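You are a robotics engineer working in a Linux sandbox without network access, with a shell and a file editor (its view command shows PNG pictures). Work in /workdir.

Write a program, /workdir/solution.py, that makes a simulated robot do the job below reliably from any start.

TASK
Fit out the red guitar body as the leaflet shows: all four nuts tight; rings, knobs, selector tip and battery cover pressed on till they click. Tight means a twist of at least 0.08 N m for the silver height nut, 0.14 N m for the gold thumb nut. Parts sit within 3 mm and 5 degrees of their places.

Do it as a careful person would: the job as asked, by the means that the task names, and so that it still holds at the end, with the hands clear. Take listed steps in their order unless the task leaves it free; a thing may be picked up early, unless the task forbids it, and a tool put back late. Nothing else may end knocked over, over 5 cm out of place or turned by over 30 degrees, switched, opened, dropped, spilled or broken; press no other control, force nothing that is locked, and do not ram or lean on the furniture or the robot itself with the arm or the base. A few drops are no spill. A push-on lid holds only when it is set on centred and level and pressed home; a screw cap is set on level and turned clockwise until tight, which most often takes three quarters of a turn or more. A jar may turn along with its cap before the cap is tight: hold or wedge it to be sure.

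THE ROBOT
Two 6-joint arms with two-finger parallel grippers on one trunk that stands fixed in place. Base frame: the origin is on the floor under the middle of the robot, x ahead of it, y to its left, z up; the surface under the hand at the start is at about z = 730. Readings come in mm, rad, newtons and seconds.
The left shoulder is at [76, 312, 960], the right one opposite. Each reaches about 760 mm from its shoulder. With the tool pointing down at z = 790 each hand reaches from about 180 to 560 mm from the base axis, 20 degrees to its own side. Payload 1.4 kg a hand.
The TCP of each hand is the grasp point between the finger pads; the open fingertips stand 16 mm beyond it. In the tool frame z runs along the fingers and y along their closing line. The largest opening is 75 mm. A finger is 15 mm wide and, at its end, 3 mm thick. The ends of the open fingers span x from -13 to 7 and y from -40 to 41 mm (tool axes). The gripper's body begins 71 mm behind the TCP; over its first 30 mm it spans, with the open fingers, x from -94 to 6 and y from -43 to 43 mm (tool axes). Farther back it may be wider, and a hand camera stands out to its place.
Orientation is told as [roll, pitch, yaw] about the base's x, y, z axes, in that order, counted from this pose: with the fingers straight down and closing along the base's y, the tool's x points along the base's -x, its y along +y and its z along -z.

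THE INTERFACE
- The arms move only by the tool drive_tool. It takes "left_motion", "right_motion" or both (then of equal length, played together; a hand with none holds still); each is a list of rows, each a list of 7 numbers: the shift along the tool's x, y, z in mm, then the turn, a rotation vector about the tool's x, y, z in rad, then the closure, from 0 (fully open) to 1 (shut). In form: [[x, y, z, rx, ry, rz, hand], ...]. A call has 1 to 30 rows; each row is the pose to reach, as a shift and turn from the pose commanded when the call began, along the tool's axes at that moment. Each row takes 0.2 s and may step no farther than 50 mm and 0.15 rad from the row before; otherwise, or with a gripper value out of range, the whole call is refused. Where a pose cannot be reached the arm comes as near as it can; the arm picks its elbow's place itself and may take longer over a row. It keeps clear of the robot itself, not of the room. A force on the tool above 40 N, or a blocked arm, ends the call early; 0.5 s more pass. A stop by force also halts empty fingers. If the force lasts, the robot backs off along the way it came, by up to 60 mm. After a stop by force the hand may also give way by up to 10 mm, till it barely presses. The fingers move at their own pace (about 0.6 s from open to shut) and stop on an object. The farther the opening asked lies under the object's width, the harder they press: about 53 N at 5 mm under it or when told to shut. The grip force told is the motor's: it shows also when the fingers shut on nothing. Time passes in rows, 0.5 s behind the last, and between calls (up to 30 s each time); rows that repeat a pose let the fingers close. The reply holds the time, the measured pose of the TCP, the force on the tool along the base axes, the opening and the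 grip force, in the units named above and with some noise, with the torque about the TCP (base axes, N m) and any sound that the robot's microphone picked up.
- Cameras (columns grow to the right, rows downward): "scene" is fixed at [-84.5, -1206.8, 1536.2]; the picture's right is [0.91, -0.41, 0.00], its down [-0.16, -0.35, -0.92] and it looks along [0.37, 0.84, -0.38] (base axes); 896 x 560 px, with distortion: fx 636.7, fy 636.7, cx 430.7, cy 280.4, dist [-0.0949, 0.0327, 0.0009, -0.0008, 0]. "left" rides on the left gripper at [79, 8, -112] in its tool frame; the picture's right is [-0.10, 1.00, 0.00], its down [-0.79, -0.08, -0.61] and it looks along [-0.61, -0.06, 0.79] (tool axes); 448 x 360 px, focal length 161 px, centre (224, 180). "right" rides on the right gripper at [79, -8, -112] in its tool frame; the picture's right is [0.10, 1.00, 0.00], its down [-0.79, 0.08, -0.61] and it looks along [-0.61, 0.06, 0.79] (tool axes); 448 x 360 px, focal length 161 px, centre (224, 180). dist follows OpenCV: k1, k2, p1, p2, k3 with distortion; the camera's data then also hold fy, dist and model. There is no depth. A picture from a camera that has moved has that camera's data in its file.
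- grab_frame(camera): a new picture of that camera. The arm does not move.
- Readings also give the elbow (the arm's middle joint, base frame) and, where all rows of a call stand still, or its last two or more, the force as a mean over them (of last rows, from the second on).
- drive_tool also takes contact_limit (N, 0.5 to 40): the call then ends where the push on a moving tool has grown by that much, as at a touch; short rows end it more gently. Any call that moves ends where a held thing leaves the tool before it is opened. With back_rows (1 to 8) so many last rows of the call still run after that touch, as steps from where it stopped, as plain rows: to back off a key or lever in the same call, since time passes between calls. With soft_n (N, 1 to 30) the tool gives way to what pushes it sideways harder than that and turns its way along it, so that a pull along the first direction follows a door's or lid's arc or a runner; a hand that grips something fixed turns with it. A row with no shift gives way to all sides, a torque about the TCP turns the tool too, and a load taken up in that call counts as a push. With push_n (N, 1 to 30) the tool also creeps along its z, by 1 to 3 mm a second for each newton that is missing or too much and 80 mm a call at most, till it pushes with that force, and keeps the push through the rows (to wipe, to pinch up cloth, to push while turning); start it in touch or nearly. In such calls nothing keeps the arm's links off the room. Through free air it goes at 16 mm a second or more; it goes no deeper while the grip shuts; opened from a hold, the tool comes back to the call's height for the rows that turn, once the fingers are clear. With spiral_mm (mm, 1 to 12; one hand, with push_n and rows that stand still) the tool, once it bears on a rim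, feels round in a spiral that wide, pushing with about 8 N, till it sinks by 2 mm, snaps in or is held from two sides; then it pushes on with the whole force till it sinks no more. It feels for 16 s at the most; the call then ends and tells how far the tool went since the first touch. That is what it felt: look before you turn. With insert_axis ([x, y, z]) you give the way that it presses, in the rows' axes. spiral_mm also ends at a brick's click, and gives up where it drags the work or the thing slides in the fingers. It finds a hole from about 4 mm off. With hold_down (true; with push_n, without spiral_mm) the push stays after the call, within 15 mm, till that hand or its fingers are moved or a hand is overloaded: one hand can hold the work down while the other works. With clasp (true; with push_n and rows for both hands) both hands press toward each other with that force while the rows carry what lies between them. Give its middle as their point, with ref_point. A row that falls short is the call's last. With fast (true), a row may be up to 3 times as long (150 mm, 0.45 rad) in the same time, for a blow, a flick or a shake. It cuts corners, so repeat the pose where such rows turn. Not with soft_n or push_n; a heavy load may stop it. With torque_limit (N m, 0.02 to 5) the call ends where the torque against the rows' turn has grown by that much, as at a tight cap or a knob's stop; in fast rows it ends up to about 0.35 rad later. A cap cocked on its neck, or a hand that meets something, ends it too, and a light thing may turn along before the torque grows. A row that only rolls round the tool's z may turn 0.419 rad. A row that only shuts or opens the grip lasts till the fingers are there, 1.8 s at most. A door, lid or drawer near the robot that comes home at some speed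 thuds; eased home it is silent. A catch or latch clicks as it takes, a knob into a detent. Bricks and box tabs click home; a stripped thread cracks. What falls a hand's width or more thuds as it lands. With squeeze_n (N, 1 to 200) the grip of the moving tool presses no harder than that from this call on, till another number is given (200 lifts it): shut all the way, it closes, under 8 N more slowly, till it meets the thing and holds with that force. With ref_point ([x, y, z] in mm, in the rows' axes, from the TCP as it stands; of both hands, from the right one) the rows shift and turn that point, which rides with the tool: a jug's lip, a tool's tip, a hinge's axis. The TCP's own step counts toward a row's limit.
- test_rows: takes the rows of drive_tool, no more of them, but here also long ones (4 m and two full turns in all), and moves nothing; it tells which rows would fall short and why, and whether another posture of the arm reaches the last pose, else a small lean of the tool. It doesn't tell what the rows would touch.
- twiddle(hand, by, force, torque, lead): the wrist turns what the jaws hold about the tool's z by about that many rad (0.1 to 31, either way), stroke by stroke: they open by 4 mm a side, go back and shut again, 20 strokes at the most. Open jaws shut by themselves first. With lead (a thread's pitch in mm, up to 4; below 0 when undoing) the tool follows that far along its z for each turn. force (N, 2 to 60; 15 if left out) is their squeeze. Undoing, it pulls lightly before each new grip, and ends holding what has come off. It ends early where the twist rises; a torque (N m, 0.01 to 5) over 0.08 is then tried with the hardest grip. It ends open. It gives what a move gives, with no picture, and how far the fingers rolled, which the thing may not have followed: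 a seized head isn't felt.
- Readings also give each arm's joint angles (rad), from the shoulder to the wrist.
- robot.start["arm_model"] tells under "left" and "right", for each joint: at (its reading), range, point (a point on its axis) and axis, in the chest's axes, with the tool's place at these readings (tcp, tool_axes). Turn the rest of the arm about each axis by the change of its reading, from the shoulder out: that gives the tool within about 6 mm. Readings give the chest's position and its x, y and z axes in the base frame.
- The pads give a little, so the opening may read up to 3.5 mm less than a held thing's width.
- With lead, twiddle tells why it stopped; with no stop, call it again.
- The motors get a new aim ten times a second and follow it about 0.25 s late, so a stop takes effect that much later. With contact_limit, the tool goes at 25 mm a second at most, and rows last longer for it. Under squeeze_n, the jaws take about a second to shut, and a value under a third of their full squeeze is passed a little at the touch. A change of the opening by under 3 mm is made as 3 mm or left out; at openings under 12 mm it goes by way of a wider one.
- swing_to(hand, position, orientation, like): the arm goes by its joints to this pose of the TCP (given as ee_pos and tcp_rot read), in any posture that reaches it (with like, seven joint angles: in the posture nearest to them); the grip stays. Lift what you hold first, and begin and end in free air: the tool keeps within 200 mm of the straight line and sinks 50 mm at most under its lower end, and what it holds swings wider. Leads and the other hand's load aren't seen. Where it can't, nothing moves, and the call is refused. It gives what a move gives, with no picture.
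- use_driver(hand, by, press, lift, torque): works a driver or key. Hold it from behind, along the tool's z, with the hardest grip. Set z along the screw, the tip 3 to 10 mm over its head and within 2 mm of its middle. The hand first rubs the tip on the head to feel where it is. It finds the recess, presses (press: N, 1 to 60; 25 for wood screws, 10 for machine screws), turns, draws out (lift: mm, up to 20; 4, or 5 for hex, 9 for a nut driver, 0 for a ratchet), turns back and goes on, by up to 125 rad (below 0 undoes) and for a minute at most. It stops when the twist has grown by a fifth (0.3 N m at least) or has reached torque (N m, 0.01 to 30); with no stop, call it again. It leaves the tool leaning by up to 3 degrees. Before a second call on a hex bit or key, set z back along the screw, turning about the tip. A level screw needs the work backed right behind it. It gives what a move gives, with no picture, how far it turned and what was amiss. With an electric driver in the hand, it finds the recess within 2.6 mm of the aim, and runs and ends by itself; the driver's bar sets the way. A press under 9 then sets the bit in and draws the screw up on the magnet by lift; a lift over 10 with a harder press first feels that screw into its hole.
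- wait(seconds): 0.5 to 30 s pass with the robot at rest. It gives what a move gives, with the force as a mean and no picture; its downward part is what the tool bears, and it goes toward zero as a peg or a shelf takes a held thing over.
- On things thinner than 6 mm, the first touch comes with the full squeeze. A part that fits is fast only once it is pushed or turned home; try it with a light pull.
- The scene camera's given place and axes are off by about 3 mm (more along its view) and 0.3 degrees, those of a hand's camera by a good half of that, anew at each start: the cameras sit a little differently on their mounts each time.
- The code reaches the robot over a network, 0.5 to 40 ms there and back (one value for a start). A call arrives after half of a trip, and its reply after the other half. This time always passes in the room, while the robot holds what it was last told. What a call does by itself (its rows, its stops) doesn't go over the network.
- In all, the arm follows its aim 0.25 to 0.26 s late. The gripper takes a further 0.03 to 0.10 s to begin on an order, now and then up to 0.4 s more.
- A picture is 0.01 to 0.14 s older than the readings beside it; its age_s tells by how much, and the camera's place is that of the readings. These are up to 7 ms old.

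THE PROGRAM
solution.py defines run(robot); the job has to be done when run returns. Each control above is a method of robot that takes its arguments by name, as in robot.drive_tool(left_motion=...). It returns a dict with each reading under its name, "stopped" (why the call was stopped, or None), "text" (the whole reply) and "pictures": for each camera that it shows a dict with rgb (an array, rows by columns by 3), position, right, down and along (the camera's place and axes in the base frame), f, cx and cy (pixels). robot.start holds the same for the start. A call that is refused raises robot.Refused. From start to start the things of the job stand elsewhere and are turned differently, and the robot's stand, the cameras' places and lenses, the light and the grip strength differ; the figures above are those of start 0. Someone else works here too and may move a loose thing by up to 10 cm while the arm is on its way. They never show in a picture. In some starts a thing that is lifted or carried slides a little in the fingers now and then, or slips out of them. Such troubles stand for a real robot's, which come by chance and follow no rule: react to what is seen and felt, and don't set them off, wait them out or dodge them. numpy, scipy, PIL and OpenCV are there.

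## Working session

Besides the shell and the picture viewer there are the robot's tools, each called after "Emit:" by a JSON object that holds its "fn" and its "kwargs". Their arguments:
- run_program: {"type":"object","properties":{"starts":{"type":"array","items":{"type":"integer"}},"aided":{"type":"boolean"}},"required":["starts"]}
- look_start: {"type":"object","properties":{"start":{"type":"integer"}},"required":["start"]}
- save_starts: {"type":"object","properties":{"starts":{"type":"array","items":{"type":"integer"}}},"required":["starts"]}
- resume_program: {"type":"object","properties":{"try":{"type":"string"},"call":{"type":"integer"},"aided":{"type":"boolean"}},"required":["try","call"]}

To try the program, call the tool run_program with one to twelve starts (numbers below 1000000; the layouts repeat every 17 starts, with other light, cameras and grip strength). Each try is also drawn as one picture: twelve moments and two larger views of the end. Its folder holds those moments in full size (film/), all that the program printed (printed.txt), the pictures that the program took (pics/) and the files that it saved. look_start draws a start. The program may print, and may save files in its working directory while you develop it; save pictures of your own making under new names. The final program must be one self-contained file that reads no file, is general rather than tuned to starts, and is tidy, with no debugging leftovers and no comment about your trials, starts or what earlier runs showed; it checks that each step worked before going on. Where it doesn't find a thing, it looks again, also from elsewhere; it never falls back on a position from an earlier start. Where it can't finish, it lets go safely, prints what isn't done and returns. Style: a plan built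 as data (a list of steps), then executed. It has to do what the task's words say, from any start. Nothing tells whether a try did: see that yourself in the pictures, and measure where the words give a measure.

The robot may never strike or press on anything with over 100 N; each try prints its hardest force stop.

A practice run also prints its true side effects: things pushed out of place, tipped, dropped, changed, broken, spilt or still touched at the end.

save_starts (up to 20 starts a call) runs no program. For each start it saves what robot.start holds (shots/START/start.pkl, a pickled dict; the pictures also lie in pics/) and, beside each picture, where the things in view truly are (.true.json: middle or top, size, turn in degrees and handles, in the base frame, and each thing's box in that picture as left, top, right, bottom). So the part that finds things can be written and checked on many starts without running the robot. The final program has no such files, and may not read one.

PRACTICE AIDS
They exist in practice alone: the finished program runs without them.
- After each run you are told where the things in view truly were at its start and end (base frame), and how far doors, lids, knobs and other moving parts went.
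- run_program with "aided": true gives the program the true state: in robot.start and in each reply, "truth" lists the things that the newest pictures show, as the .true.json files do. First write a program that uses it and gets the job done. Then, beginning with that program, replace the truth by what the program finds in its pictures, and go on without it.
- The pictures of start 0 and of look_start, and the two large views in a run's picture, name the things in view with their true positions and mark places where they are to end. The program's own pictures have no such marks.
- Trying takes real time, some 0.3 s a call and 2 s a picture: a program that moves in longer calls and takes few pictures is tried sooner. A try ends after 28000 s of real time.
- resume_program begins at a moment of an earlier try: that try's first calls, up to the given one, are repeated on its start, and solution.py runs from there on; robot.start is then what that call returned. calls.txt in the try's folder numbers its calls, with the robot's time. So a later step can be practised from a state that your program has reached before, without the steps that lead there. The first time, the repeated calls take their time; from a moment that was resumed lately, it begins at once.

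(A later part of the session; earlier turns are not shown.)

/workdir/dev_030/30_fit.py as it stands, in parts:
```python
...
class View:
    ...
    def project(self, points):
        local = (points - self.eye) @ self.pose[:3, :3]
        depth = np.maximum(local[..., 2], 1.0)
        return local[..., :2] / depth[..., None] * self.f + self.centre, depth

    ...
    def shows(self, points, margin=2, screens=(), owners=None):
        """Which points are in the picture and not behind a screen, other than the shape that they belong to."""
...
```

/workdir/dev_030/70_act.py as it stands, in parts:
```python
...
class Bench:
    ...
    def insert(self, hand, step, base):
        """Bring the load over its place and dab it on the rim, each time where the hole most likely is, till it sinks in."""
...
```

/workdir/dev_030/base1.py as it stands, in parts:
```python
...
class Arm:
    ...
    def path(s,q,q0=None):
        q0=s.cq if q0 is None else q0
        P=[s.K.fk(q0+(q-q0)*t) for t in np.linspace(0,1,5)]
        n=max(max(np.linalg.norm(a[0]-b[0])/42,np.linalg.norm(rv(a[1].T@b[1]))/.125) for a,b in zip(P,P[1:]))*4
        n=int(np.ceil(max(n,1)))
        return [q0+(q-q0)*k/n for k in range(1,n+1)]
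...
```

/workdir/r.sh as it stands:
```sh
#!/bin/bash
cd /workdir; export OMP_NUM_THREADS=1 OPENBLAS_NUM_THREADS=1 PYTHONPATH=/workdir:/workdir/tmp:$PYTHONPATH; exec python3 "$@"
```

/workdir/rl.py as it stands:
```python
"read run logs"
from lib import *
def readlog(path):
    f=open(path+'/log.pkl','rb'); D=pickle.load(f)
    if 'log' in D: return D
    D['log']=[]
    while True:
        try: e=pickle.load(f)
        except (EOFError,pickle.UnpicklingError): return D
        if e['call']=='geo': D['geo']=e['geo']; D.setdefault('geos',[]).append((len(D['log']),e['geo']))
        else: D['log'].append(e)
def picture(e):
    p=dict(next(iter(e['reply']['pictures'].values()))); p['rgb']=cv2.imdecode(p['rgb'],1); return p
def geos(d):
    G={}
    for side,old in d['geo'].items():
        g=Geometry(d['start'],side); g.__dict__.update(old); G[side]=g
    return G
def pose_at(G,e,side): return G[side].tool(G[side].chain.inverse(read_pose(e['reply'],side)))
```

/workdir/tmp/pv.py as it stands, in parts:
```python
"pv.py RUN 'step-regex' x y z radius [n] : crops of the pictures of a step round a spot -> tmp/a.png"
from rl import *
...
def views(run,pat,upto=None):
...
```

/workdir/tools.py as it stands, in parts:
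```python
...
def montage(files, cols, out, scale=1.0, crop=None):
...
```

```bash
cd /workdir && cat dev/60_see.py dev/30_fit.py
```

```text
# ---------------------------------------------------------------- recognising and locating the parts

NET_WIDTHS = (20, 32, 40, 40)
NET_DOWN, NET_UP = (1, 2, 2, 1), (0, 1, 1)  # the residual layers at each level
RANDOM = np.random.default_rng(0)


def recognise(rgb):
    """Label a picture at half its size with a small U-shaped convolutional net.

    The channels are the chance of each kind of part, that of any part, and how far up
    its own axis (0 to 1) the part's visible surface is.
    """
    stream = io.BytesIO(zlib.decompress(base64.b85decode("".join(NET_WEIGHTS.split()))))

    def layer(x, n, size=1):
        scale, bias = np.frombuffer(stream.read(4 * n), "<f2").reshape(2, n).astype(np.float32)
        weights = np.frombuffer(stream.read(size * size * x.shape[2] * n), np.int8).reshape(size, size, -1, n) * scale
        padded = np.pad(x, [(size // 2,) * 2] * 2 + [(0, 0)])
        return bias + sum(padded[i:i + len(x), j:j + x.shape[1]] @ weights[i, j] for i, j in np.ndindex(size, size))

    def residual(x, times):
        for _ in range(times):
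            x = x + np.maximum(layer(x, x.shape[2], 3), 0)
        return x

    x = np.sqrt(np.pad(rgb, [(0, -n % 16) for n in rgb.shape[:2]] + [(0, 0)], "edge") / np.float32(255)) * 4 - 2.4
    levels = []
    for n, times in zip(NET_WIDTHS, NET_DOWN):
        x = np.concatenate([x[i::2, j::2] for i, j in np.ndindex(2, 2)], 2)
        x = residual(np.maximum(layer(x, n, 1 if levels else 3), 0), times)
        levels.append(x)
    for skip, times in zip(levels[-2::-1], NET_UP):
        x = residual(skip + layer(x, skip.shape[2]).repeat(2, 0).repeat(2, 1), times)
    x = layer(x, len(KINDS) + 2)[:rgb.shape[0] // 2, :rgb.shape[1] // 2]
    odds = np.exp(x[..., :-1] - x[..., :-1].max(2, keepdims=True))
    chance = odds[..., 1:] / odds.sum(2, keepdims=True)
    return np.dstack([chance, chance.sum(2), x[..., -1]])


class Chart:
    """How strongly each kind of part has been seen on each spot of the bench; near and new pictures count most."""

    CELL = 4.0

    def __init__(self, ground, body):
        axes = [np.arange(a, a + n * ground.CELL, self.CELL) for a, n in zip(ground.CORNER, ground.SIZE)]
        self.xy = np.stack(np.meshgrid(*axes), -1)
        self.height = ground.height(self.xy)
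        on_table = ((self.xy > TABLE.min(0)) & (self.xy < TABLE.max(0))).all(2)
        self.bench = on_table & (self.height < 1) & (self.xy @ body[0, :2] + body[0, 3] > TRUNK_CORNER[0] + 50)
        self.seen = np.zeros((*self.height.shape, len(KINDS)), np.float32)
        self.weight = np.zeros(self.height.shape, np.float32)

    def add(self, view, screens):
        points = np.dstack([self.xy, self.height + 7])
        distance = np.linalg.norm(points - view.eye, axis=2)
        ok = self.bench & (distance < np.minimum(480, 2.8 * (view.eye[2] - self.height)))
        ok[ok] = view.shows(points[ok], 4, screens)
        weight = (200 / distance[ok]) ** 4
        self.weight[ok] = np.minimum(self.weight[ok], 0.6) + weight
        i, j = np.clip(view.project(points[ok])[0] / 2, 0, view.size / 2 - 1).astype(int).T
        self.seen[ok] += (weight / self.weight[ok])[:, None] * (view.labels[j, i, :len(KINDS)] - self.seen[ok])

    def forget(self, kind, place, radius):
        near = np.linalg.norm(self.xy - place[:2], axis=2) < radius
        self.seen[near, KINDS.index(kind)], self.weight[near] = 0, np.minimum(self.weight[near], 0.1)

    def expect(self, part):
        """Enter a part that has just been set down."""
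        near = np.linalg.norm(self.xy - part.place[:2], axis=2) < np.sqrt(part.kind.area / np.pi)
        self.seen[near], self.weight[near] = np.eye(len(KINDS))[KINDS.index(part.kind)], 0.6

    def spots(self, kind, taken, n):
        """The n likeliest places of this kind, away from those that are taken."""
        sigma = 0.5 * kind.radius + 3
        mass = cv2.GaussianBlur(self.seen[..., KINDS.index(kind)], (0, 0), sigma / self.CELL)
        mass *= 2 * np.pi * (sigma ** 2 + 0.25 * kind.radius ** 2) / kind.area
        found = []
        for i in range(len(taken) + n):
            peak = np.unravel_index(mass.argmax(), mass.shape)
            spot = taken[i][:2] if i < len(taken) else self.xy[peak]
            if i >= len(taken) and mass[peak] > 0.1:
                found.append(np.r_[spot, self.height[peak]])
            mass[np.linalg.norm(self.xy - spot, axis=2) < kind.radius + 14] = 0
        return found


class Likeness:
    """How well a part at given poses matches some pictures: their labels (up to 1) and their edges (as much again)."""

    def __init__(self, kind, views, place):
        self.kind, self.looks = kind, []
        z = kind.skin[:, 2]
        self.level = np.abs(z) / kind.top if kind.two_sided else (z - kind.bottom) / (kind.top - kind.bottom)
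        for view in views:
            labels = view.labels
            own, other = labels[..., KINDS.index(kind)], labels[..., -2] - labels[..., KINDS.index(kind)]
            uv = np.stack(np.meshgrid(*[np.arange(0.5, n, 2) for n in view.size]), -1)
            middle, depth = view.project(place)
            near = np.linalg.norm(uv - middle, axis=2) < (1.5 * kind.radius + 30) * view.f / depth
            rays, clear = view.rays(uv[near]), np.zeros(own.shape, np.float32)
            beyond = view.eye + rays * ((place[2] + 1 - view.eye[2]) / np.minimum(rays[:, 2], -0.05))[:, None]
            clear[near] = view.shows(beyond, 0, FIXTURES[:1], kind.shape)
            gain = 2 * own + other - 1
            labels = np.dstack([np.where(clear > 0, gain, 0.6 * np.maximum(gain, 0)), own, labels[..., -1], clear])
            self.looks.append((view, labels, np.linalg.norm(view.eye - place) ** -2))

    def __call__(self, R, p, blur=None):
        total = sum(weight * (self.filling(view, labels, R, p) + (self.edges(view, labels, R, p, blur) if blur else 0))
                    for view, labels, weight in self.looks)
        return total / sum(weight for _, _, weight in self.looks)

    def of(self, pose):
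        return self(pose[None, :3, :3], pose[None, :3, 3], 0.5)[0]

    def filling(self, view, labels, R, p):
        kind = self.kind
        points = kind.skin @ R.transpose(0, 2, 1) + p[:, None]
        area = np.maximum((unit(view.eye - p)[:, None] @ R)[:, 0] @ kind.facing.T, 0) / kind.area
        uv = view.project(points)[0]
        gain, own, level, _ = sample(labels, uv / 2 - 0.25).transpose(2, 0, 1)
        area *= in_sight(view, points, uv)
        return (area * (gain - 1.2 * own * np.abs(level - self.level))).sum(1)

    def edges(self, view, labels, R, p, blur):
        eye = ((view.eye - p)[:, None] @ R)[:, 0]
        e = self.kind.shape.edges
        seen = self.kind.edge_sights[(unit(eye) @ SIGHTS.T).argmax(1)]
        sight = unit(eye[:, None] - e[:, :3])
        f1, f2 = (sight * e[:, 6:9]).sum(-1), (sight * e[:, 9:12]).sum(-1)
        seen = seen & np.where(e[:, 12] > 0, f1 * f2 < 0, np.maximum(f1, f2) > 0.12)
        i, j = np.nonzero(seen)
        points = (R[i] @ e[j, :3, None])[..., 0] + p[i]
        uv = view.project(points)[0]
        along = view.project(points + 0.1 * (R[i] @ e[j, 3:6, None])[..., 0])[0] - uv
        weight = e[j, 13] * np.linalg.norm(along, axis=1) * in_sight(view, points, uv)
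        weight *= sample_list(labels, uv / 2 - 0.25)[:, 3]
        xx, xy, yy = sample_list(view.slopes(blur), uv).T
        dx, dy = unit(along).T
        step = np.maximum(xx * dy * dy - 2 * xy * dx * dy + yy * dx * dx - 0.5 * (xx * dx * dx + 2 * xy * dx * dy + yy * dy * dy), 0)
        found = np.sqrt(step)
        usual = self.kind.edge_length * view.f / np.linalg.norm(view.eye - p, axis=1) * 0.1
        return 2 * np.bincount(i, weight * (found - 0.3), len(R)) / usual


def sample_list(image, uv):
    padded = np.pad(uv, [(0, -len(uv) % 256), (0, 0)])
    return sample(image, padded.reshape(-1, 256, 2)).reshape(len(padded), -1)[:len(uv)] if len(uv) else np.zeros((0, image.shape[2]))


def in_sight(view, points, uv):
    """Which of these points lie in the picture and not behind the board's edge."""
    share = np.clip((BOARD_Z - BODY_Z - points[..., 2:]) / (view.eye[2] - points[..., 2:]), 0, 1)
    crossing = points[..., :2] + share * (view.eye[:2] - points[..., :2])
    behind = (share[..., 0] > 0.005) & ((crossing > BOARD.min(0)) & (crossing < BOARD.max(0))).all(-1)
    return ((uv > 0) & (uv < view.size)).all(-1) & ~behind


def evolve(value, R, p, shift, turn, blurs, size=60, along=False):
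    """A random search for the pose of the highest value, from these poses, in ever smaller steps.

    shift and turn are the first steps' sizes along each axis, or their directions if along is set.
    """
    for i, blur in enumerate(blurs):
        best = np.argsort(-value(R, p, blur))[np.arange(size) % 5]
        step = RANDOM.normal(size=(size, 6)) * 0.72 ** i * (np.arange(size) >= 5)[:, None]
        step = step[:, [0, 0, 0, 3, 3, 3]] if along else step
        R, p = Rotation.from_rotvec(step[:, 3:] * turn).as_matrix() @ R[best], p[best] + step[:, :3] * shift
    values = value(R, p, blurs[-1])
    return frame(p[values.argmax()], R[values.argmax()])


def locate(kind, views, ground, spot, leaning=True):
    """How well the pictures show a part near a spot, and its pose there: flat, or leaning on something."""
    likeness = Likeness(kind, views, spot)
    feet = np.vstack([kind.corners, kind.skin[::3]])

    def gaps(R, p):
        points = feet @ R.transpose(0, 2, 1) + p[:, None]
        return points[..., 2] - ground.floor(points[..., :2])

    def standing(R, p, blur):
        p[:, 2] -= gaps(R, p).min(1)
        return likeness(R, p, blur)

    def free(R, p, blur):
        gap = gaps(R, p)
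        return likeness(R, p, blur) - 0.04 * np.maximum(gap.min(1), 0) + 0.4 * np.minimum(gap + 0.5, 0).mean(1)

    def rated(pose, unlikely=0.0):
        R, p = pose[None, :3, :3], pose[None, :3, 3]
        gap = gaps(R, p)[0]
        borne = apply(pose, feet[gap < max(gap.min(), 0) + 1.5])[:, :2].astype(np.float32)
        tipping = -cv2.pointPolygonTest(cv2.convexHull(borne), pose[:2, 3].tolist(), True)
        return free(R, p, 0.5)[0] - np.clip(0.03 * (tipping - 1), 0, 0.25) - unlikely, pose

    found = []
    for up in kind.lies:
        for quarter in range(1 if kind.round and abs(up[2]) == 1 else 4 if kind.round or kind is BATTERY else 2):
            R = np.array([rot(yaw * Z) @ turn_onto(up, Z) for yaw in (quarter + np.arange(200) / 200) * np.pi / 2])
            p = spot + RANDOM.normal(size=(len(R), 3)) * (5 + 0.1 * kind.radius)
            found.append(rated(evolve(standing, R, p, 3.0, 0.25 * Z, (None, None, None, 1.2, 1.2, 0.5, 0.5, 0.5))))
    flat = sorted(found, key=lambda entry: -entry[0])
    for (_, pose), toward in itertools.product(flat[:2 * leaning], (X, Y, -X, -Y)):
        slant = RANDOM.uniform(0.3, 1.0, (300, 1)) ** (1 + kind.radius / 25)
        R = Rotation.from_rotvec(slant * (toward + RANDOM.normal(size=(300, 3)) * 0.3)).as_matrix() @ pose[:3, :3]
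        pose = evolve(free, R, pose[:3, 3] + RANDOM.normal(size=(300, 3)) * 3, 2.0, 3.5 / kind.radius, (None, None, 1.2, 1.2, 1.2))
        pose = fit(views, kind.shape, pose, spread([2, 2, 1.2], 0.15), (3, 2, 2)).pose
        if min(angle(pose[:3, :3] @ up, Z) for up in kind.lies) * kind.radius > 2.5:
            found.append(rated(pose, 0.06))
    return max(found, key=lambda entry: entry[0])

# ---------------------------------------------------------------- fitting shapes to pictures


class View:
    """A hand camera's picture, the camera's pose, and the things that hide parts of it."""

    def __init__(self, picture, pose, screens=()):
        self.rgb = np.ascontiguousarray(picture["rgb"])
        self.pixels = self.rgb.astype(np.float32)
        self.f = picture["f"]
        self.centre = np.array([picture["cx"], picture["cy"]]) - 0.5
        self.size = np.array(self.rgb.shape[1::-1])
        self.pose, self.screens, self.tensors = pose, list(screens), {}

    @property
    def eye(self):
        return self.pose[:3, 3]

    def labels(self):
        return recognise(self.rgb)

    def slopes(self, blur):
        """The structure tensor of the colours (xx, xy, yy), smoothed over so many pixels."""
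        if blur not in self.tensors:
            dx, dy = (cv2.Sobel(self.pixels, -1, i, 1 - i, scale=0.125) for i in (1, 0))
            tensor = np.dstack([(dx * dx).sum(2), (dx * dy).sum(2), (dy * dy).sum(2)])
            size = np.sqrt(tensor[..., :1] + tensor[..., 2:])
            ridge = (size / (cv2.dilate(size, np.ones((3, 3), np.uint8))[..., None] + 1e-3)) ** 2
            self.tensors[blur] = cv2.GaussianBlur(tensor * (ridge / (size + 12)) ** 2, (0, 0), blur)
        return self.tensors[blur]

    def move(self, change):
        """Correct the camera's pose, and with it that of the hand."""
        self.pose, self.tool = change @ self.pose, change @ self.tool
        self.screens = [(shape, change @ T) for shape, T in self.screens]

    def project(self, points):
        local = (points - self.eye) @ self.pose[:3, :3]
        depth = np.maximum(local[..., 2], 1.0)
        return local[..., :2] / depth[..., None] * self.f + self.centre, depth

    def rays(self, uv):
        xy = (np.asarray(uv, float) - self.centre) / self.f
        return unit(np.concatenate([xy, np.ones_like(xy[..., :1])], -1) @ self.pose[:3, :3].T)

    def shows(self, points, margin=2, screens=(), owners=None):
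        """Which points are in the picture and not behind a screen, other than the shape that they belong to."""
        uv, depth = self.project(points)
        ok = (depth > 20) & (uv > margin).all(1) & (uv < self.size - 1 - margin).all(1)
        for shape, T in [*self.screens, *screens]:
            ask, back = ok & np.not_equal(owners, shape), inv(T)
            if ask.any():
                ok[ask] = ~shape.blocks(apply(back, points[ask]), apply(back, self.eye))
        return ok


def sample(image, uv, how=cv2.INTER_LINEAR):
    uv = uv.astype(np.float32)
    return cv2.remap(image, uv[..., 0], uv[..., 1], how, borderMode=cv2.BORDER_REPLICATE)


def edge_evidence(view, pieces, T, reach, screens=()):
    """Look across each visible model edge for colour steps.

    pieces are (shape, pose in the model's frame). Gives the edge points, the derivative of
    their offset (px) by the model's twist, their weights, and the offsets and strengths
    of the three best steps at each.
    """
    rows, owners = [], []
    for shape, local in pieces:
        pose = T @ local
        e = shape.seen_from(apply(inv(pose), view.eye))
        rows.append(np.c_[apply(pose, e[:, :3]), e[:, 3:6] @ pose[:3, :3].T, e[:, 13:]])
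        owners += [shape] * len(e)
    e = np.vstack(rows)
    e = e[view.shows(e[:, :3], 2, screens, np.array(owners, object))]
    if len(e) < 3:
        return None
    points = e[:, :3]
    uv, depth = view.project(points)
    along = view.project(points + 0.1 * e[:, 3:6])[0] - uv
    weight = e[:, 6] * np.minimum(np.linalg.norm(along, axis=1) * 10, 1.5)
    along = unit(along)
    normal = np.c_[-along[:, 1], along[:, 0]]
    steps = np.arange(-reach - 1.5, reach + 1.6, 0.5)
    line = uv[:, None] + steps[:, None] * normal[:, None]
    profile = sum(sample(view.pixels, line + s * along[:, None], cv2.INTER_CUBIC)
                  for s in (-0.8, 0, 0.8)) / 3
    change = profile[:, 3:] - profile[:, :-3]
    steps = (steps[3:] + steps[:-3]) / 2
    size = np.where(e[:, 7:] > 0, np.maximum(change[..., 0], 0) * 1.5, np.linalg.norm(change, axis=2))
    before, middle, after = size[:, :-2], size[:, 1:-1], size[:, 2:]
    peak = np.where((middle > before) & (middle >= after), middle, 0)
    offset = steps[1:-1] + 0.25 * np.clip((after - before) / (2 * middle - before - after + 1e-3), -1, 1)
    near_best = cv2.dilate(size, np.ones((1, 11), np.uint8))[:, 1:-1]
    strength = peak ** 2 / (peak ** 2 + 18 ** 2) * np.minimum(1.6 * peak / (near_best + 1e-3), 1) ** 2
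    best = np.argsort(-strength * np.exp(-0.5 * (offset / reach) ** 2), 1)[:, :3]
    pull = np.c_[normal * view.f, -((uv - view.centre) * normal).sum(1)] / depth[:, None]
    pull = pull @ view.pose[:3, :3].T
    slope = np.c_[pull, cross(points - T[:3, 3], pull)]
    return points, slope, weight, np.take_along_axis(offset, best, 1), np.take_along_axis(strength, best, 1)


@dataclass
class Fit:
    pose: np.ndarray
    information: np.ndarray  # what the pictures alone tell of the pose
    score: float = 0.0  # the share of the visible edges that were found
    amount: float = 0.0  # how much edge was visible

    @property
    def found(self):
        return self.score * self.amount


def fit(views, pieces, start, cov, reaches=(5, 3, 2), prior=None, screens=()):
    """Move a model from its start pose until its edges lie on those of the pictures."""
    if isinstance(pieces, Shape):
        pieces = [(pieces, np.eye(4))]
    prior = start if prior is None else prior
    stiffness = np.linalg.inv(cov)
    result = Fit(start, np.zeros((6, 6)))
    for reach in reaches:
        found = [edge_evidence(view, pieces, result.pose, reach, screens) for view in views]
        found = [f for f in found if f is not None]
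        if not found:
            break
        _, slope, weight, offset, strength = (np.concatenate(part) for part in zip(*found))
        home, step = twist_to(result.pose, prior), np.zeros(6)
        for sigma in np.geomspace(0.55 * reach, max(0.2 * reach, 0.6), 6):
            match = strength * np.exp(-0.5 * ((offset - (slope @ step)[:, None]) / sigma) ** 2)
            share = match / (match.sum(1, keepdims=True) + 0.1)
            trust = weight / max(sigma, 0.8) ** 2
            information = slope.T @ (slope * (trust * share.sum(1))[:, None])
            wish = slope.T @ (trust * (share * offset).sum(1))
            step = np.linalg.solve(information + stiffness, wish + stiffness @ home)
        match = strength * np.exp(-0.5 * ((offset - (slope @ step)[:, None]) / 0.7) ** 2)
        result = Fit(nudge(result.pose, step), information, weight @ match.max(1) / weight.sum(), weight.sum())
    return result
```

```bash
cd /workdir && cat > tmp/gn.py <<'E'
import sys; sys.path.insert(0,'/workdir/tmp')
from pv import *
ims=[]
for run,p in [('030_start122',(-236.1,-123.1,-30)),('030_start128',(-80,-157.4,-30)),('030_start121',(-292.6,-145.6,-30)),('030_start128',(-196.5,157,-42)),('030_start122',(-273.1,-202.2,-37.6))]:
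    p=np.array(p); vs=[v for v in views(run,'thumb') if np.linalg.norm(v.eye-p)<215 and v.shows(p[None],5)[0]]
    print(run,[v.n for v in vs][:12])
    for v in vs[:6]:
        im=cv2.resize(v.rgb[...,::-1],None,fx=6,fy=6,interpolation=cv2.INTER_CUBIC); c=cut(im,v,p,18*v.f/v.project(p)[1],6,220); cv2.putText(c,str(v.n),(2,12),0,.45,(0,255,255),1); ims.append(c)
    ims+= [np.zeros_like(ims[0])]*(-len(ims)%6)
montage(ims,6,'tmp/a.png')
E
./r.sh tmp/gn.py
```

```text
030_start122 [522, 525, 533, 777, 780, 783, 788, 2519, 2537, 2555, 2573, 2591]
030_start128 [616, 623, 781, 785, 789, 793]
030_start121 [544, 547, 555, 564, 567, 570, 575, 1020, 1023, 1027, 1032]
030_start128 [452, 455, 459]
030_start122 [761, 764, 768, 777]
```

View /workdir/tmp/a.png

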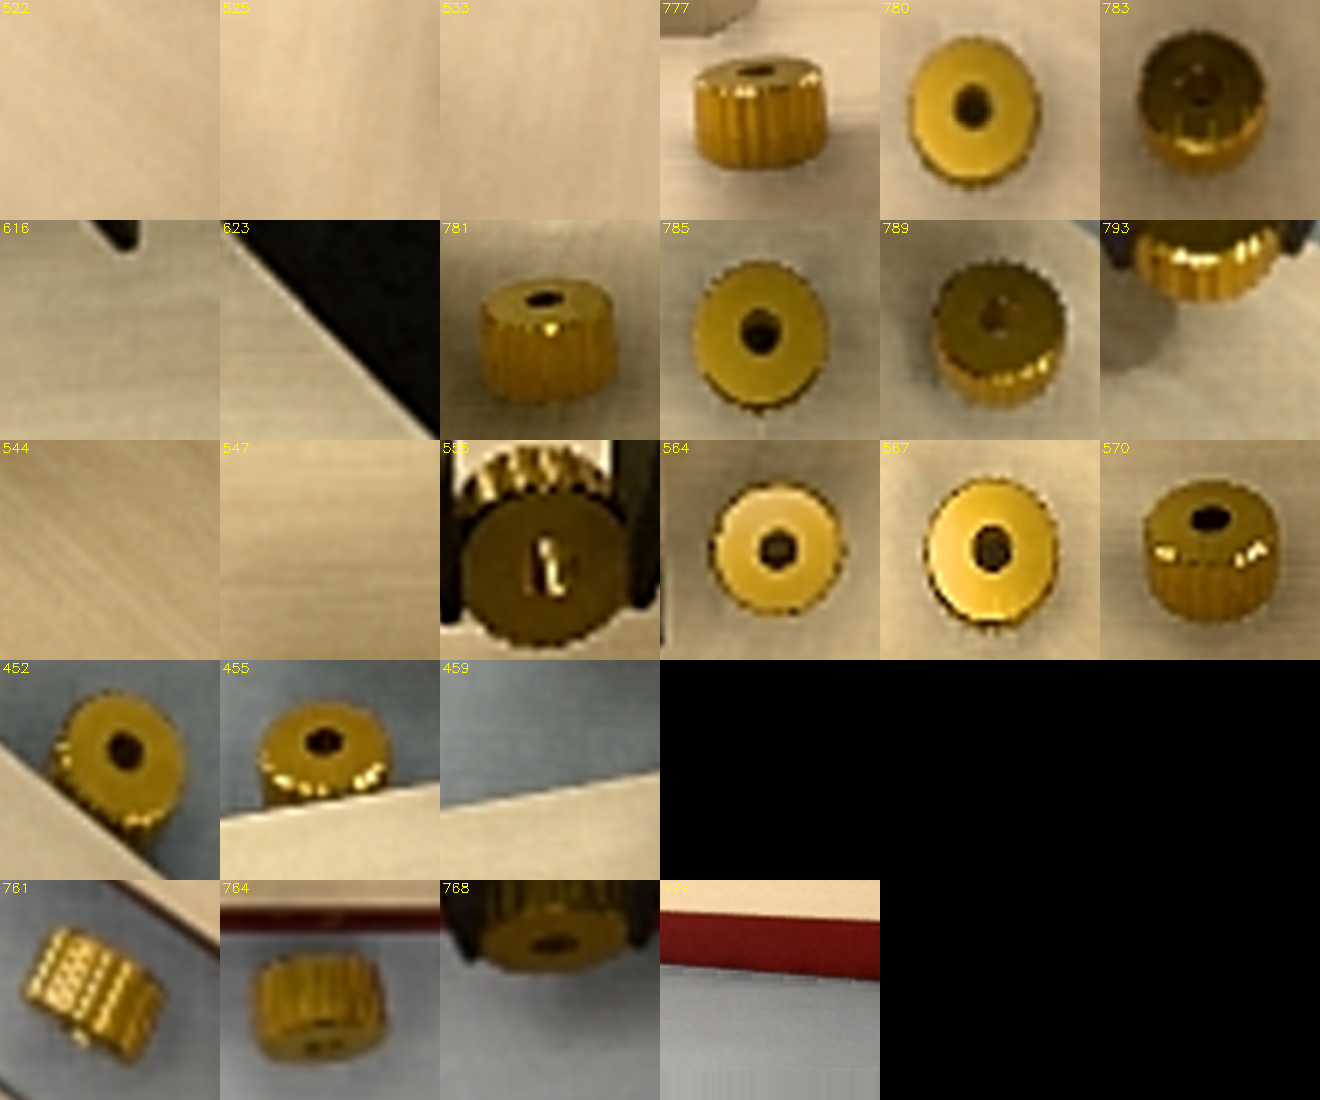

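```bash
cd /workdir && ls runs | tr '\n' ' '; echo; for f in runs/0{18,2}*/say.txt; do awk -v f=$f '/^[a-z]/{name=$1" "$2} /T 1[78][0-9]|trueT 1[78][0-9]/{ if(name ~ /nut/) c[name]++; last[name]=$0} END{for(k in c) print f,k,c[k],substr(last[k],1,110)}' $f; done | sed 's/  */ /g' | head -20; python3 tmp/calls.py 2>&1 | tail -1; cat tmp/calls.py | head -20
```

```text
002_start1 003_start9 004_start4 004_start9 005_start9 006_start9 007_start16 007_start4 007_start9 008_start7 008_start8 009_start0 009_start2 010_start1 010_start10 010_start2 010_start3 010_start5 010_start6 010_start7 010_start8 011_start16 011_start9 012_start16 012_start9 013_start16 013_start4 014_start0 014_start16 014_start4 015_start16 015_start4 015_start9 016_start9 017_start19 017_start20 017_start21 017_start25 017_start26 017_start27 017_start28 017_start29 017_start30 017_start31 017_start32 017_start33 018_start43 018_start46 018_start48 018_start49 018_start50 019_start10 019_start9 020_start9 021_start51 021_start63 022_start7 023_start64 023_start71 023_start75 024_start10 024_start9 025_start92 025_start94 026_start75 026_start92 026_start94 027_start92 028_start101 028_start109 028_start111 028_start85 028_start86 028_start87 028_start88 028_start90 028_start91 028_start95 028_start97 028_start99 029_start119 029_start120 029_start121 029_start122 029_start124 029_start125 029_start126 029_start127 029_start128 029_start129 029_start130 029_start131 030_start119 030_start120 030_start121 030_start122 030_start124 030_start125 030_start126 030_start127 030_start128 030_start129 030_start130 030_start131 
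runs/029_start121/say.txt height nut 7 miss [-0.4 1.3 -0.2] w 18.5 true [-79.7 -37.1 11. ] yaw 129.0 T 180
IndexError: list index out of range
"calls.py RUN a b [names]: calls with tool pose in the guitar frame"
from rl import *
d=readlog('/workdir/runs/'+sys.argv[1]); a,b=int(sys.argv[2]),int(sys.argv[3]); G=geos(d); n=0
for at,e in enumerate(d['log']):
    if e['call']!='note': n=e['n']
    if not a<=n<=b: continue
    if e.get('tag')=='say' and not e['text'].startswith(('    load','    base')): print('      ',e['text'][:110])
    if e['call']=='note': continue
    r=e['reply']
    if e['call']=='grab_frame':
        print(n,'pic',*['%s %s y%d T%s'%(t['name'][-8:],[int(x) for x in t['centre']],t['yaw'],t.get('tilt')) for t in r.get('truth') or [] if any(k in t['name'] for k in sys.argv[4:])]); continue
    s=e['args'].get('hand') or ('left' if 'left_motion' in e['args'] else 'right'); g=G[s]; g.__dict__.update(next((x for x in d['geos'] if x[0]>at),d['geos'][-1])[1][s])
    T=g.tool(g.chain.inverse(read_pose(r,s)))
    print(n,e['call'][:5],s[0],len(e['args'].get(s+'_motion',[])),T[:3,3].round(1),'tilt %.0f'%np.degrees(angle(T[:3,2],-Z)),'F',r[s+'_ft_force'],'w',r[s+'_width'],r['stopped'] or '')
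```

```bash
cd /workdir && cat > tmp/gn.py <<'E'
import sys; sys.path.insert(0,'/workdir/tmp')
from pv import *
ims=[]
for run,p,a in [('030_start122',(-126.5,-41,22),790),('030_start122',(-126.5,41,22),790),('030_start128',(-127,-41,22),795),('030_start128',(-127,41,22),795)]:
    p=np.array(p); vs=[v for v in views(run,'thumb') if v.n>a and np.linalg.norm(v.eye-p)<175 and v.shows(p[None],5)[0]]
    print(run,[v.n for v in vs][:12])
    for v in vs[2::3][:5]:
        im=cv2.resize(v.rgb[...,::-1],None,fx=8,fy=8,interpolation=cv2.INTER_CUBIC); c=cut(im,v,p,16*v.f/v.project(p)[1],8,270); cv2.putText(c,str(v.n),(2,12),0,.45,(0,255,255),1); ims.append(c)
    ims+= [np.zeros_like(ims[0])]*(-len(ims)%5)
montage(ims,5,'tmp/a.png')
E
./r.sh tmp/gn.py
```

```text
030_start122 [794, 800, 844, 879, 909, 941, 965, 988, 1012, 1036, 1059, 1083]
030_start122 [792, 794, 800]
030_start128 [799, 804, 813, 841, 871, 900, 933, 956, 980, 1003, 1026, 1049]
030_start128 []
```

View /workdir/tmp/a.png

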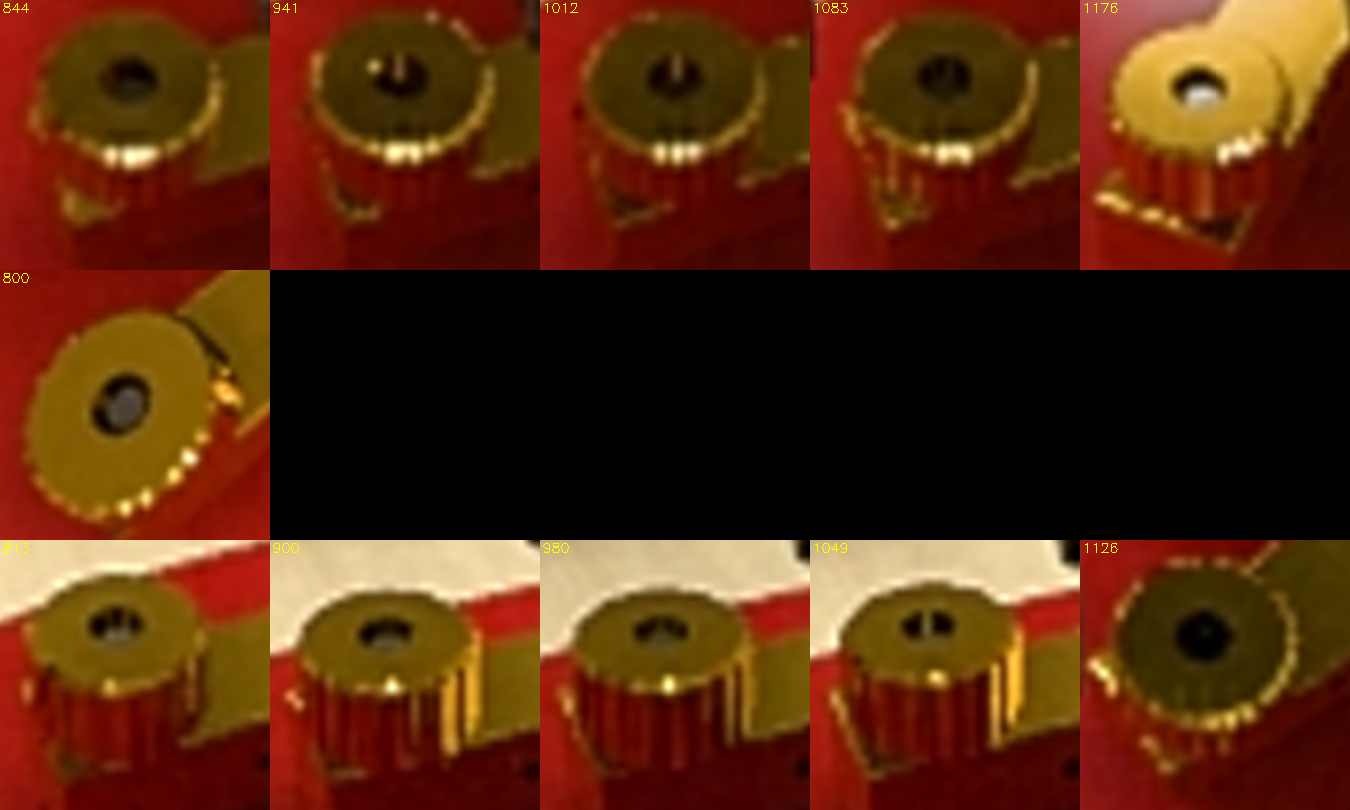

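```bash
cd /workdir && cat dev/55_plan.py
```

```text
# ---------------------------------------------------------------- planning grasps

PEGS = [(-180, 10), (-145, -120), (2, -97), (88, -114)]
STANDS = [(247, -45, 16, 0), (322, -50, 8, 0)]  # x, y, radius, top
STOPS = [(330, 0), (350, 120), (350, -120), (400, 230), (400, -230), (430, 340), (430, -340)]  # in the base frame
NEAREST = 295.0  # nothing is set down nearer to the robot than this
MOVE_COST = 5.0
LEAST_ROOM = 4.5  # how far each finger has to stand off a part before it closes
GRAZE = 1.5  # how far a grasp may eat into the margins if there is no better one
NUT_ROOM = 6.0  # how far each finger stands off a nut between strokes


class Ground:
    """The height of whatever the hand must keep off, as a map, and the tool poses that have failed."""

    CELL, CORNER, SIZE = 1.5, np.array([-690.0, -480.0]), (920, 560)

    def __init__(self, parts, failed=()):
        self.failed = failed
        self.map = np.full(self.SIZE[::-1], TABLE_Z - BODY_Z, np.float32)
        self.add(BOARD, BOARD_Z - BODY_Z)
        self.add(OUTLINE, 0)
        for body in (body for hollow in HOLLOWS for body in hollow.solids):
            self.add(body.corners[:, :2], body.corners[:, 2].min(), np.minimum)
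        self.add_parts(part for part in parts if part.fitted)
        self.bearing = cv2.erode(self.map, np.ones((3, 3), np.uint8))
        self.add_parts(part for part in parts if not part.fitted)
        for body in POSTS.solids:
            self.add(body.corners[:, :2], body.corners[:, 2].max())
        for x, y, r, top in [(x, y, 8, -12) for x, y in PEGS] + STANDS:
            self.add(circle(r, x, y), top)
        for y in range(LEAFLET_Y - 10, 300, 5):
            self.add(rectangle(2 * LEAFLET_X, 200, 0, y + 100), (y - LEAFLET_Y) * LEAFLET_SLOPE)
        self.maps = np.array([cv2.dilate(self.map, cv2.getStructuringElement(cv2.MORPH_ELLIPSE, (n, n))) + margin
                              for n, margin in ((5, 1.5), (3, 0.8), (13, 4.0), (7, 0.8))])

    def cells(self, xy):
        return np.clip(((xy - self.CORNER) / self.CELL).round(), 0, np.subtract(self.SIZE, 1)).astype(np.int32)

    def add(self, points, top, merge=np.maximum):
        cells = cv2.convexHull(self.cells(points))[:, 0]
        (i, j), (k, m) = cells.min(0), cells.max(0) + 1
        window = self.map[j:m, i:k]
        inside = cv2.fillPoly(np.zeros(window.shape, np.uint8), [cells - [i, j]], 1) > 0
        window[inside] = merge(window[inside], top)

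    def add_parts(self, parts):
        for part in parts:
            for body in part.kind.shape.solids:
                points = apply(part.pose, body.corners)
                self.add(points[:, :2], points[:, 2].max())

    def height(self, xy):
        cells = self.cells(xy)
        return self.map[cells[..., 1], cells[..., 0]]

    def floor(self, xy):
        """The height that surely bears a thing at these places."""
        cells = self.cells(xy)
        return self.bearing[cells[..., 1], cells[..., 0]]

    def clearance(self, geometry, poses, width):
        """How far each pose of a hand that is open so wide stays above everything: with scant and with ample margins."""
        points = hand_at(width, geometry.mount[1, 3]) @ poses[:, :3, :3].transpose(0, 2, 1) + poses[:, None, :3, 3]
        i, j = self.cells(points[..., :2]).transpose(2, 0, 1)
        return np.array([(points[..., 2] - self.maps[HAND_TIP + ample, j, i]).min(1) for ample in (0, 2)])

    def opening(self, geometry, tool, width):
        """The widest useful opening round a part for which there is room."""
        widths = np.minimum(width + 2 * np.linspace(LEAST_ROOM, 9, 4), FULL_OPENING)
        above = np.minimum(self.clearance(geometry, np.array([tool] * len(widths)), widths)[0], 0)
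        return widths[np.minimum.accumulate(above) >= above[0] - 0.3].max()

    def rests(self, kind, body):
        """Poses in which a part could be set down on the board, clear of other things and near the robot."""
        room = cv2.distanceTransform((self.map == BOARD_Z - BODY_Z).astype(np.uint8), cv2.DIST_L2, 3) * self.CELL
        xy = np.stack(np.meshgrid(*[np.arange(0, n, 4) for n in self.SIZE]), -1).reshape(-1, 2) * self.CELL + self.CORNER
        ahead = apply(body, at_height(xy, 0))[:, :2]
        worth = np.where(ahead[:, 0] > NEAREST, 4 * np.minimum(room[::4, ::4].ravel(), kind.radius + 30), -np.inf)
        for i in {(worth - np.linalg.norm(ahead - anchor, axis=1)).argmax() for anchor in STOPS}:
            for up in kind.rests:
                for yaw in np.arange(1 if kind.round and up[2] else 8) * np.pi / (8 if up[2] else 4):
                    pose = resting(kind, rot(yaw * Z) @ turn_onto(up, Z), np.r_[xy[i], BOARD_Z - BODY_Z])
                    cells = self.cells(apply(pose, kind.shape.edges[:, :3])[:, :2])
                    if room[cells[:, 1], cells[:, 0]].min() > 6:
                        yield pose


def pose_costs(hand, ground, poses, width, drop=0.0, graze=GRAZE, spare=0.06, room=LEAST_ROOM, cant_limit=0.6):
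    """What speaks against each tool pose (inf if it can't be taken), and how much higher it has to stay."""
    shape, T = poses.shape[:-2], poses.reshape(-1, 4, 4)
    width = np.broadcast_to(width, shape).ravel()
    cost, lift = np.full(len(T), np.inf), np.zeros(len(T))
    cant, tilt = np.abs(T[:, 2, 1]), np.arccos(np.clip(-T[:, 2, 2], -1, 1))
    i = np.flatnonzero((cant < cant_limit) & (tilt < 1.25))
    q = np.array([hand.geometry.rough_joints(frame(z * Z) @ T[i]) for z in (0, 30)])
    slack = hand.chain.room(q).min(0)
    i, elbow, slack = i[slack > spare], q[0, slack > spare, 2], slack[slack > spare]
    openings = (width[i], np.minimum(width[i] + 2 * room, FULL_OPENING))
    scant, ample = np.min([ground.clearance(hand.geometry, T[i], w) for w in openings], 0)
    lift[i] = np.clip(-scant, 0, drop)
    short = np.maximum(-scant - drop, 0)
    total = 0.06 / np.minimum(slack, 0.3) + 1.5 * tilt[i] ** 2 + 6 * cant[i] ** 2 + 0.3 * lift[i] + 1.5 * short
    total += 0.3 / (elbow - 0.3) ** 2  # a straight arm is hard to steer finely
    total += 0.3 / (1 + np.maximum(scant, 0)) + 0.4 * np.clip(-ample - lift[i], 0, 4)
    for F in ground.failed:
        turned = (1 - np.abs(T[i, :3, 1] @ F[:3, 1])) / 0.1 + (1 - T[i, :3, 2] @ F[:3, 2]) / 0.03
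        total += 2.5 * np.exp(-((T[i, :3, 3] - F[:3, 3]) ** 2).sum(1) / 20 ** 2 - turned)
    cost[i] = np.where(short <= graze, total, np.inf)
    return cost.reshape(shape), lift.reshape(shape)


def squared(kind, pose):
    """The same pose, but a round part is spun so that its y lies level."""
    if not kind.round or abs(pose[2, 2]) > 0.9999:
        return pose
    y = unit(cross(Z, pose[:3, 2]))
    return frame(pose[:3, 3], np.c_[cross(y, pose[:3, 2]), y, pose[:3, 2]])


def grasp_costs(hands, ground, kind, pose, **limits):
    """The cost of each hand's each grasp of a part at this pose, and the tool's pose for it."""
    g = kind.grasps
    T = (squared(kind, pose) @ kind.alike)[:, None] @ g.poses
    cost = np.array([pose_costs(hand, ground, T, g.width, **limits)[0] for hand in hands])
    return cost.min(1), T[cost.argmin(1), np.arange(len(g.cost))]


@dataclass
class Move:
    """One pick and place: the hand, the tool's pose at the part, the width of the hold, and where the part goes."""
    hand: "Hand"
    tool: np.ndarray
    width: float
    target: np.ndarray
    final: bool


def plan_move(hands, ground, part, step, goal, taker=None, move_cost=MOVE_COST):
    """The first move of the cheapest way to bring a part to its goal, with stops on the board if need be."""
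    kind, g = part.kind, part.kind.grasps
    take, tools = grasp_costs(hands, ground, kind, part.pose)
    take = take + g.cost + [[0 if taker in (None, hand) else 2] for hand in hands]
    leaning = np.arccos(np.clip(np.abs(g.poses[:, 2, 2]) if kind.two_sided else -g.poses[:, 2, 2], -1, 1))
    there = grasp_costs(hands, ground, kind, goal, drop=step.drop, graze=0.2)[0]
    onward = np.where(g.final, 1.5 * there + g.cost + (18 if step.clicks else 9) * leaning ** 2, np.inf)
    ways = [(take + onward + (0 if part.upright else np.inf), None)]
    stops = []
    if np.isfinite(take.min()) and ways[0][0].min() > move_cost + 3:
        for pose in ground.rests(kind, hands[0].geometry.body):
            cost = grasp_costs(hands, ground, kind, pose)[0]
            aslant = np.min([cost[:, like] + 0.4 * abs(slant) for slant, like in kind.toppled.items()], 0)
            stops.append((pose, cost + g.cost, aslant if pose[2, 2] > 0.9 else cost + 3))
        between = np.full_like(onward, np.inf)
        for _ in range(4 if stops else 0):
            totals = np.array([put + (again + (np.minimum(onward, between) if pose[2, 2] > 0.9 else between)).min()
                               for pose, again, put in stops]) + move_cost
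            between = totals.min(0)
            ways.append((take + between, totals.argmin(0)))
    cost, which = min(ways, key=lambda way: way[0].min())
    say(f"    plan {cost.min():.1f} take {take.min():.1f} onward {onward.min():.1f} stops {len(stops)}")
    if not np.isfinite(cost.min()):
        return None
    h, j = np.unravel_index(cost.argmin(), cost.shape)
    return Move(hands[h], tools[h, j], g.width[j], goal if which is None else stops[which[h, j]][0], which is None)


def plan_stroke(hands, ground, nut):
    """The hand, the tool's first pose and the angle of the best stroke that turns a nut clockwise."""
    g, best = nut.kind.grasps, (np.inf, None)
    tools = (nut.seat @ nut.kind.alike[:ROUND])[::-1, None] @ g.poses
    for hand in hands:
        worst = cost = pose_costs(hand, ground, tools, g.width, graze=0.2, spare=0.08, room=NUT_ROOM)[0]
        for steps in range(1, ROUND // 2 + 1):
            worst = np.maximum(worst, np.roll(cost, -steps, 0))
            total = worst + 1.5 * g.cost + 12 / steps
            if total.min() < best[0]:
                best = (total.min(), (hand, tools[np.unravel_index(total.argmin(), total.shape)], 2 * np.pi * steps / ROUND))
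    return best[1]


def top_of(part, side=np.zeros(3)):
    """A point on a part's top face, as near to its middle (shifted to this side) as may be."""
    points, normals = apply(part.pose, part.kind.skin), unit(part.kind.facing) @ part.pose[2, :3]
    points = points[normals > normals.max() - 0.1]
    points = points[part.kind.shape.gap(apply(inv(part.pose), points + 6 * Z)) > 3]
    far = np.linalg.norm((points - part.place - side)[:, :2], axis=1)
    first = points[(far - 0.5 * points[:, 2]).argmin()]
    return points[np.linalg.norm(points - first, axis=1) < 6].mean(0)


def plan_touch(hands, ground, point, shift=np.zeros(3)):
    """The cost, the hand and the tool's pose with which shut fingers best touch a point and follow it by a shift."""
    best, tips = (np.inf, None, None), np.array([[-7.5, 0, 16], [0, 0, 16], [7, 0, 16]])
    for hand in hands:
        axis, tools = unit(cross(point - hand.shoulder, Z)), []
        for lean, aside, yaw in itertools.product(np.arange(0, 1.1, 0.17), (-0.5, 0, 0.5), np.arange(16) * np.pi / 8):
            R = rot(lean * rot(aside * Z) @ axis) @ rot(yaw * Z) @ DOWN
            tools.append(frame(point - R @ tips[(tips @ R[2] + [0.5, 0, 0.5]).argmin()], R))
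        cost = np.max([pose_costs(hand, ground, frame(shift * share + Z) @ np.array(tools), 0.0, room=0, cant_limit=0.9)[0]
                       for share in ((0, 0.25, 0.5, 0.75, 1) if shift.any() else (0,))], 0)
        best = min(best, (cost.min(), hand, tools[cost.argmin()]), key=lambda entry: entry[0])
    return best


def plan_slide(hands, ground, part):
    """The shift by which a part that can't be taken where it lies is best slid over the bench, or None."""
    best, point, skin = (np.inf, None), top_of(part), apply(part.pose, part.kind.skin)
    heights = cv2.erode(ground.map, np.ones((3, 3), np.uint8))
    for length, heading in itertools.product((6, 11, 20, 40, 70, 150), np.arange(12) * np.pi / 6):
        shift = length * rot(heading * Z) @ X
        swept, end = skin + np.linspace(0, 1, 12)[1:, None, None] * shift, part.place + shift
        brink = min((end[:2] - TABLE.min(0)).min(), (TABLE.max(0) - end[:2]).min())
        if brink > 12 and (heights[tuple(ground.cells(swept[..., :2]).T[::-1])].T < swept[..., 2] + 2).all():
            take = (grasp_costs(hands, ground, part.kind, frame(shift) @ part.pose)[0] + part.kind.grasps.cost).min()
            cost = min(take, 10 + min(np.linalg.norm(end - hand.shoulder) for hand in hands) / 15) + length / 60
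            cost += 40 / brink
            if cost < best[0]:
                cost += plan_touch(hands, ground, point, shift)[0]
                best = min(best, (cost, shift), key=lambda entry: entry[0])
    return best[1]
```

```bash
cd /workdir && cat tmp/ex.py; cat tmp/cap.py | head -40; cat lib.py | head -70
```

```text
"ex.py RUN..: locate on the captured examine inputs"
from rl import *
import collections
def cases(run):
    d=readlog('/workdir/runs/'+run); pics={e['n']:e for e in d['log'] if e['call']=='grab_frame'}; cache={}
    for c in pickle.load(open(f'/workdir/data/ex_{run}.pkl','rb')):
        vs=[]
        for w in c['views']:
            if w['n'] not in cache:
                v=View(picture(pics[w['n']]),w['pose'],[(s,w['tool']@l) for s,l in hand_pieces(w['width'])]); v.tool=w['tool']; v.n=w['n']; cache[w['n']]=v
            vs.append(cache[w['n']])
        c['vs']=vs; c['K']=next(k for k in KINDS if k.name==c['kind']); c['run']=run
        c['others']=[Part(next(k for k in KINDS if k.name==n),p,fitted=f) for n,p,f in c['parts']]
        yield c
def err(c,pose):
    T=np.degrees(angle(pose[:3,2],Z)); t=c['t'].get('tilt') or 0
    return np.linalg.norm(pose[:3,3]-c['true']),min(abs(T-t),abs(180-T-t) if c['K'].two_sided or c['K'] is BATTERY else 999),T,t
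if __name__=='__main__':
    for run in sys.argv[1:]:
        seen=collections.Counter(); n=bad0=bad1=0
        for c in cases(run):
            if c['true'] is None or np.linalg.norm((c['true']-c['spot'])[:2])>25: continue
            key=(c['kind'],tuple((c['true']/6).round()),len(c['vs'])>1); seen[key]+=1
            if seen[key]>2: continue
            a=err(c,c['pose']); pose=locate(c['K'],c['vs'],Ground([p for p in c['others'] if p.fitted]),c['spot'])[1]; b=err(c,pose)
            B=lambda e:e[0]>2.8 or e[1]*c['K'].radius/57>3
            n+=1; bad0+=B(a); bad1+=B(b)
            if B(a) or B(b): print(run[4:],[v.n for v in c['vs']],c['kind'],c['true'].round(0),'T',b[3],'old %.1f T%.0f'%(a[0],a[2]),'new %.1f T%.0f'%(b[0],b[2]),'BAD' if B(b) else '',flush=True)
        print(run,n,bad0,bad1)
"cap.py RUN..: replay and store the inputs of every examine -> data/ex_RUN.pkl"
from replay import *
sys.path.insert(0,'/workdir')
for run in sys.argv[1:]:
    out=[]
    def hook(g):
        B=g['Bench']; old=B.examine; look=g['Hand'].look
        def look2(self):
            v=look(self); v.n=g['FAKE'].calls[g['FAKE'].i-1]['n']; v.width=self.width; v.side=self.side; return v
        g['Hand'].look=look2; g['CAP']=1e9
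        def examine(self,part,views,ground):
            spot=part.place.copy(); r=old(self,part,views,ground); p,t=g['_true'](self.busy,part)
            out.append(dict(kind=part.kind.name,spot=spot,views=[dict(n=v.n,pose=v.pose,tool=v.tool,width=v.width,side=v.side) for v in views],shown=bool(r),pose=part.pose,true=p,t=t,parts=[(o.kind.name,o.pose,o.fitted) for o in self.parts if o is not part]))
            return r
        B.examine=examine
    try: replay(run,10**6,hook)
    except BaseException as e: print(run,'ended',repr(e)[:100])
    pickle.dump(out,open(f'/workdir/data/ex_{run}.pkl','wb')); print(run,len(out),flush=True)
import build,pickle,inspect,time,glob,sys
exec(compile(build.source(),'<lib>','exec'))
from tools import montage
from scipy.spatial import cKDTree
np.set_printoptions(suppress=True,precision=2,linewidth=200)
def campose(pic): return frame(pic['position'],rot(rotvec(np.c_[pic['right'],pic['down'],pic['along']])))
def defaults(f): return {k:v.default for k,v in inspect.signature(f).parameters.items() if isinstance(v.default,float)}
def aspieces(p): return [(p,np.eye(4))] if isinstance(p,Shape) else p
def refine(make,params,groups,its=4,sd=2.,reach=2,verbose=True,fixed=()):
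    "groups: dicts views,pose,cov,prior,screens,arg"
    P=dict(params); keys=[k for k in P if k not in fixed]
    for it in range(its):
        A=np.eye(len(keys))/sd**2; b=np.array([(params[k]-P[k]) for k in keys])/sd**2; sc=[]; cache={}
        for g in groups:
            arg=g.get('arg',())
            if arg not in cache:
                base=aspieces(make(*arg,**P)); pts=lambda pc:np.vstack([apply(T,s.edges[:,:3]) for s,T in pc]); p0=pts(base); D=[]
                for k in keys:
                    p1=pts(aspieces(make(*arg,**{**P,k:P[k]+.01}))); d=(p1[cKDTree(p1).query(p0)[1]]-p0)/.01; d[np.linalg.norm(d,axis=1)>6]=0; D.append(d)
                cache[arg]=(base,cKDTree(p0),np.stack(D,-1))
            base,tree,D=cache[arg]
            r=fit(g['views'],base,g['pose'],g['cov'],(3,2),g['prior'],g.get('screens',())); g['pose']=r.pose; g['score']=r.score; sc.append(r.score)
            ev=[e for e in (edge_evidence(v,base,r.pose,reach,g.get('screens',())) for v in g['views']) if e is not None]
            if not ev or r.score<g.get('least',.15): continue
            pt,sl,w,off,st=(np.concatenate(x) for x in zip(*ev))
            J=np.einsum('ni,nik->nk',sl[:,:3]@r.pose[:3,:3],D[tree.query(apply(inv(r.pose),pt))[1]])
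            m=st*np.exp(-.5*(off/(.5*reach))**2); sh=m/(m.sum(1,keepdims=True)+.1); W=w*sh.sum(1); y=w*(sh*off).sum(1)
            S=np.linalg.inv(g['cov']); App=sl.T@(sl*W[:,None])+S; Apk=sl.T@(J*W[:,None]); bp=sl.T@y+S@twist_to(r.pose,g['prior'])
            K=np.linalg.solve(App,Apk); A+=J.T@(J*W[:,None])-Apk.T@K; b+=J.T@y-K.T@bp
        d=np.linalg.solve(A,b)
        for k,x in zip(keys,d): P[k]+=float(x)
    if verbose: print('score %.3f'%np.mean(sc),', '.join('%s=%.1f'%(k,P[k]) for k in keys),'| last step %.2f'%np.abs(d).max())
    return P
def draw(view,pieces,T,im=None,s=3,col=(0,255,0),screens=()):
    if im is None: im=cv2.resize(view.rgb[...,::-1],None,fx=s,fy=s,interpolation=cv2.INTER_CUBIC)
    for sh,L in aspieces(pieces):
        e=sh.seen_from(apply(inv(T@L),view.eye)); p=apply(T@L,e[:,:3]); p=p[view.shows(p,2,screens)]
        for u in (view.project(p)[0]+.5)*s-.5: cv2.circle(im,(int(u[0]*16),int(u[1]*16)),10,col,-1,cv2.LINE_AA,4)
    return im
def cut(im,view,p,r,s=3,out=None):
    u=(view.project(np.array(p,float))[0]+.5)*s
    o=cv2.getRectSubPix(im,(int(2*r*s),)*2,(float(u[0]),float(u[1])))[::-1,::-1].copy()
    return cv2.resize(o,(out,out),interpolation=cv2.INTER_AREA) if out else o
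say=note=lambda *a,**k:None
extra=reading=lambda *a:''
```

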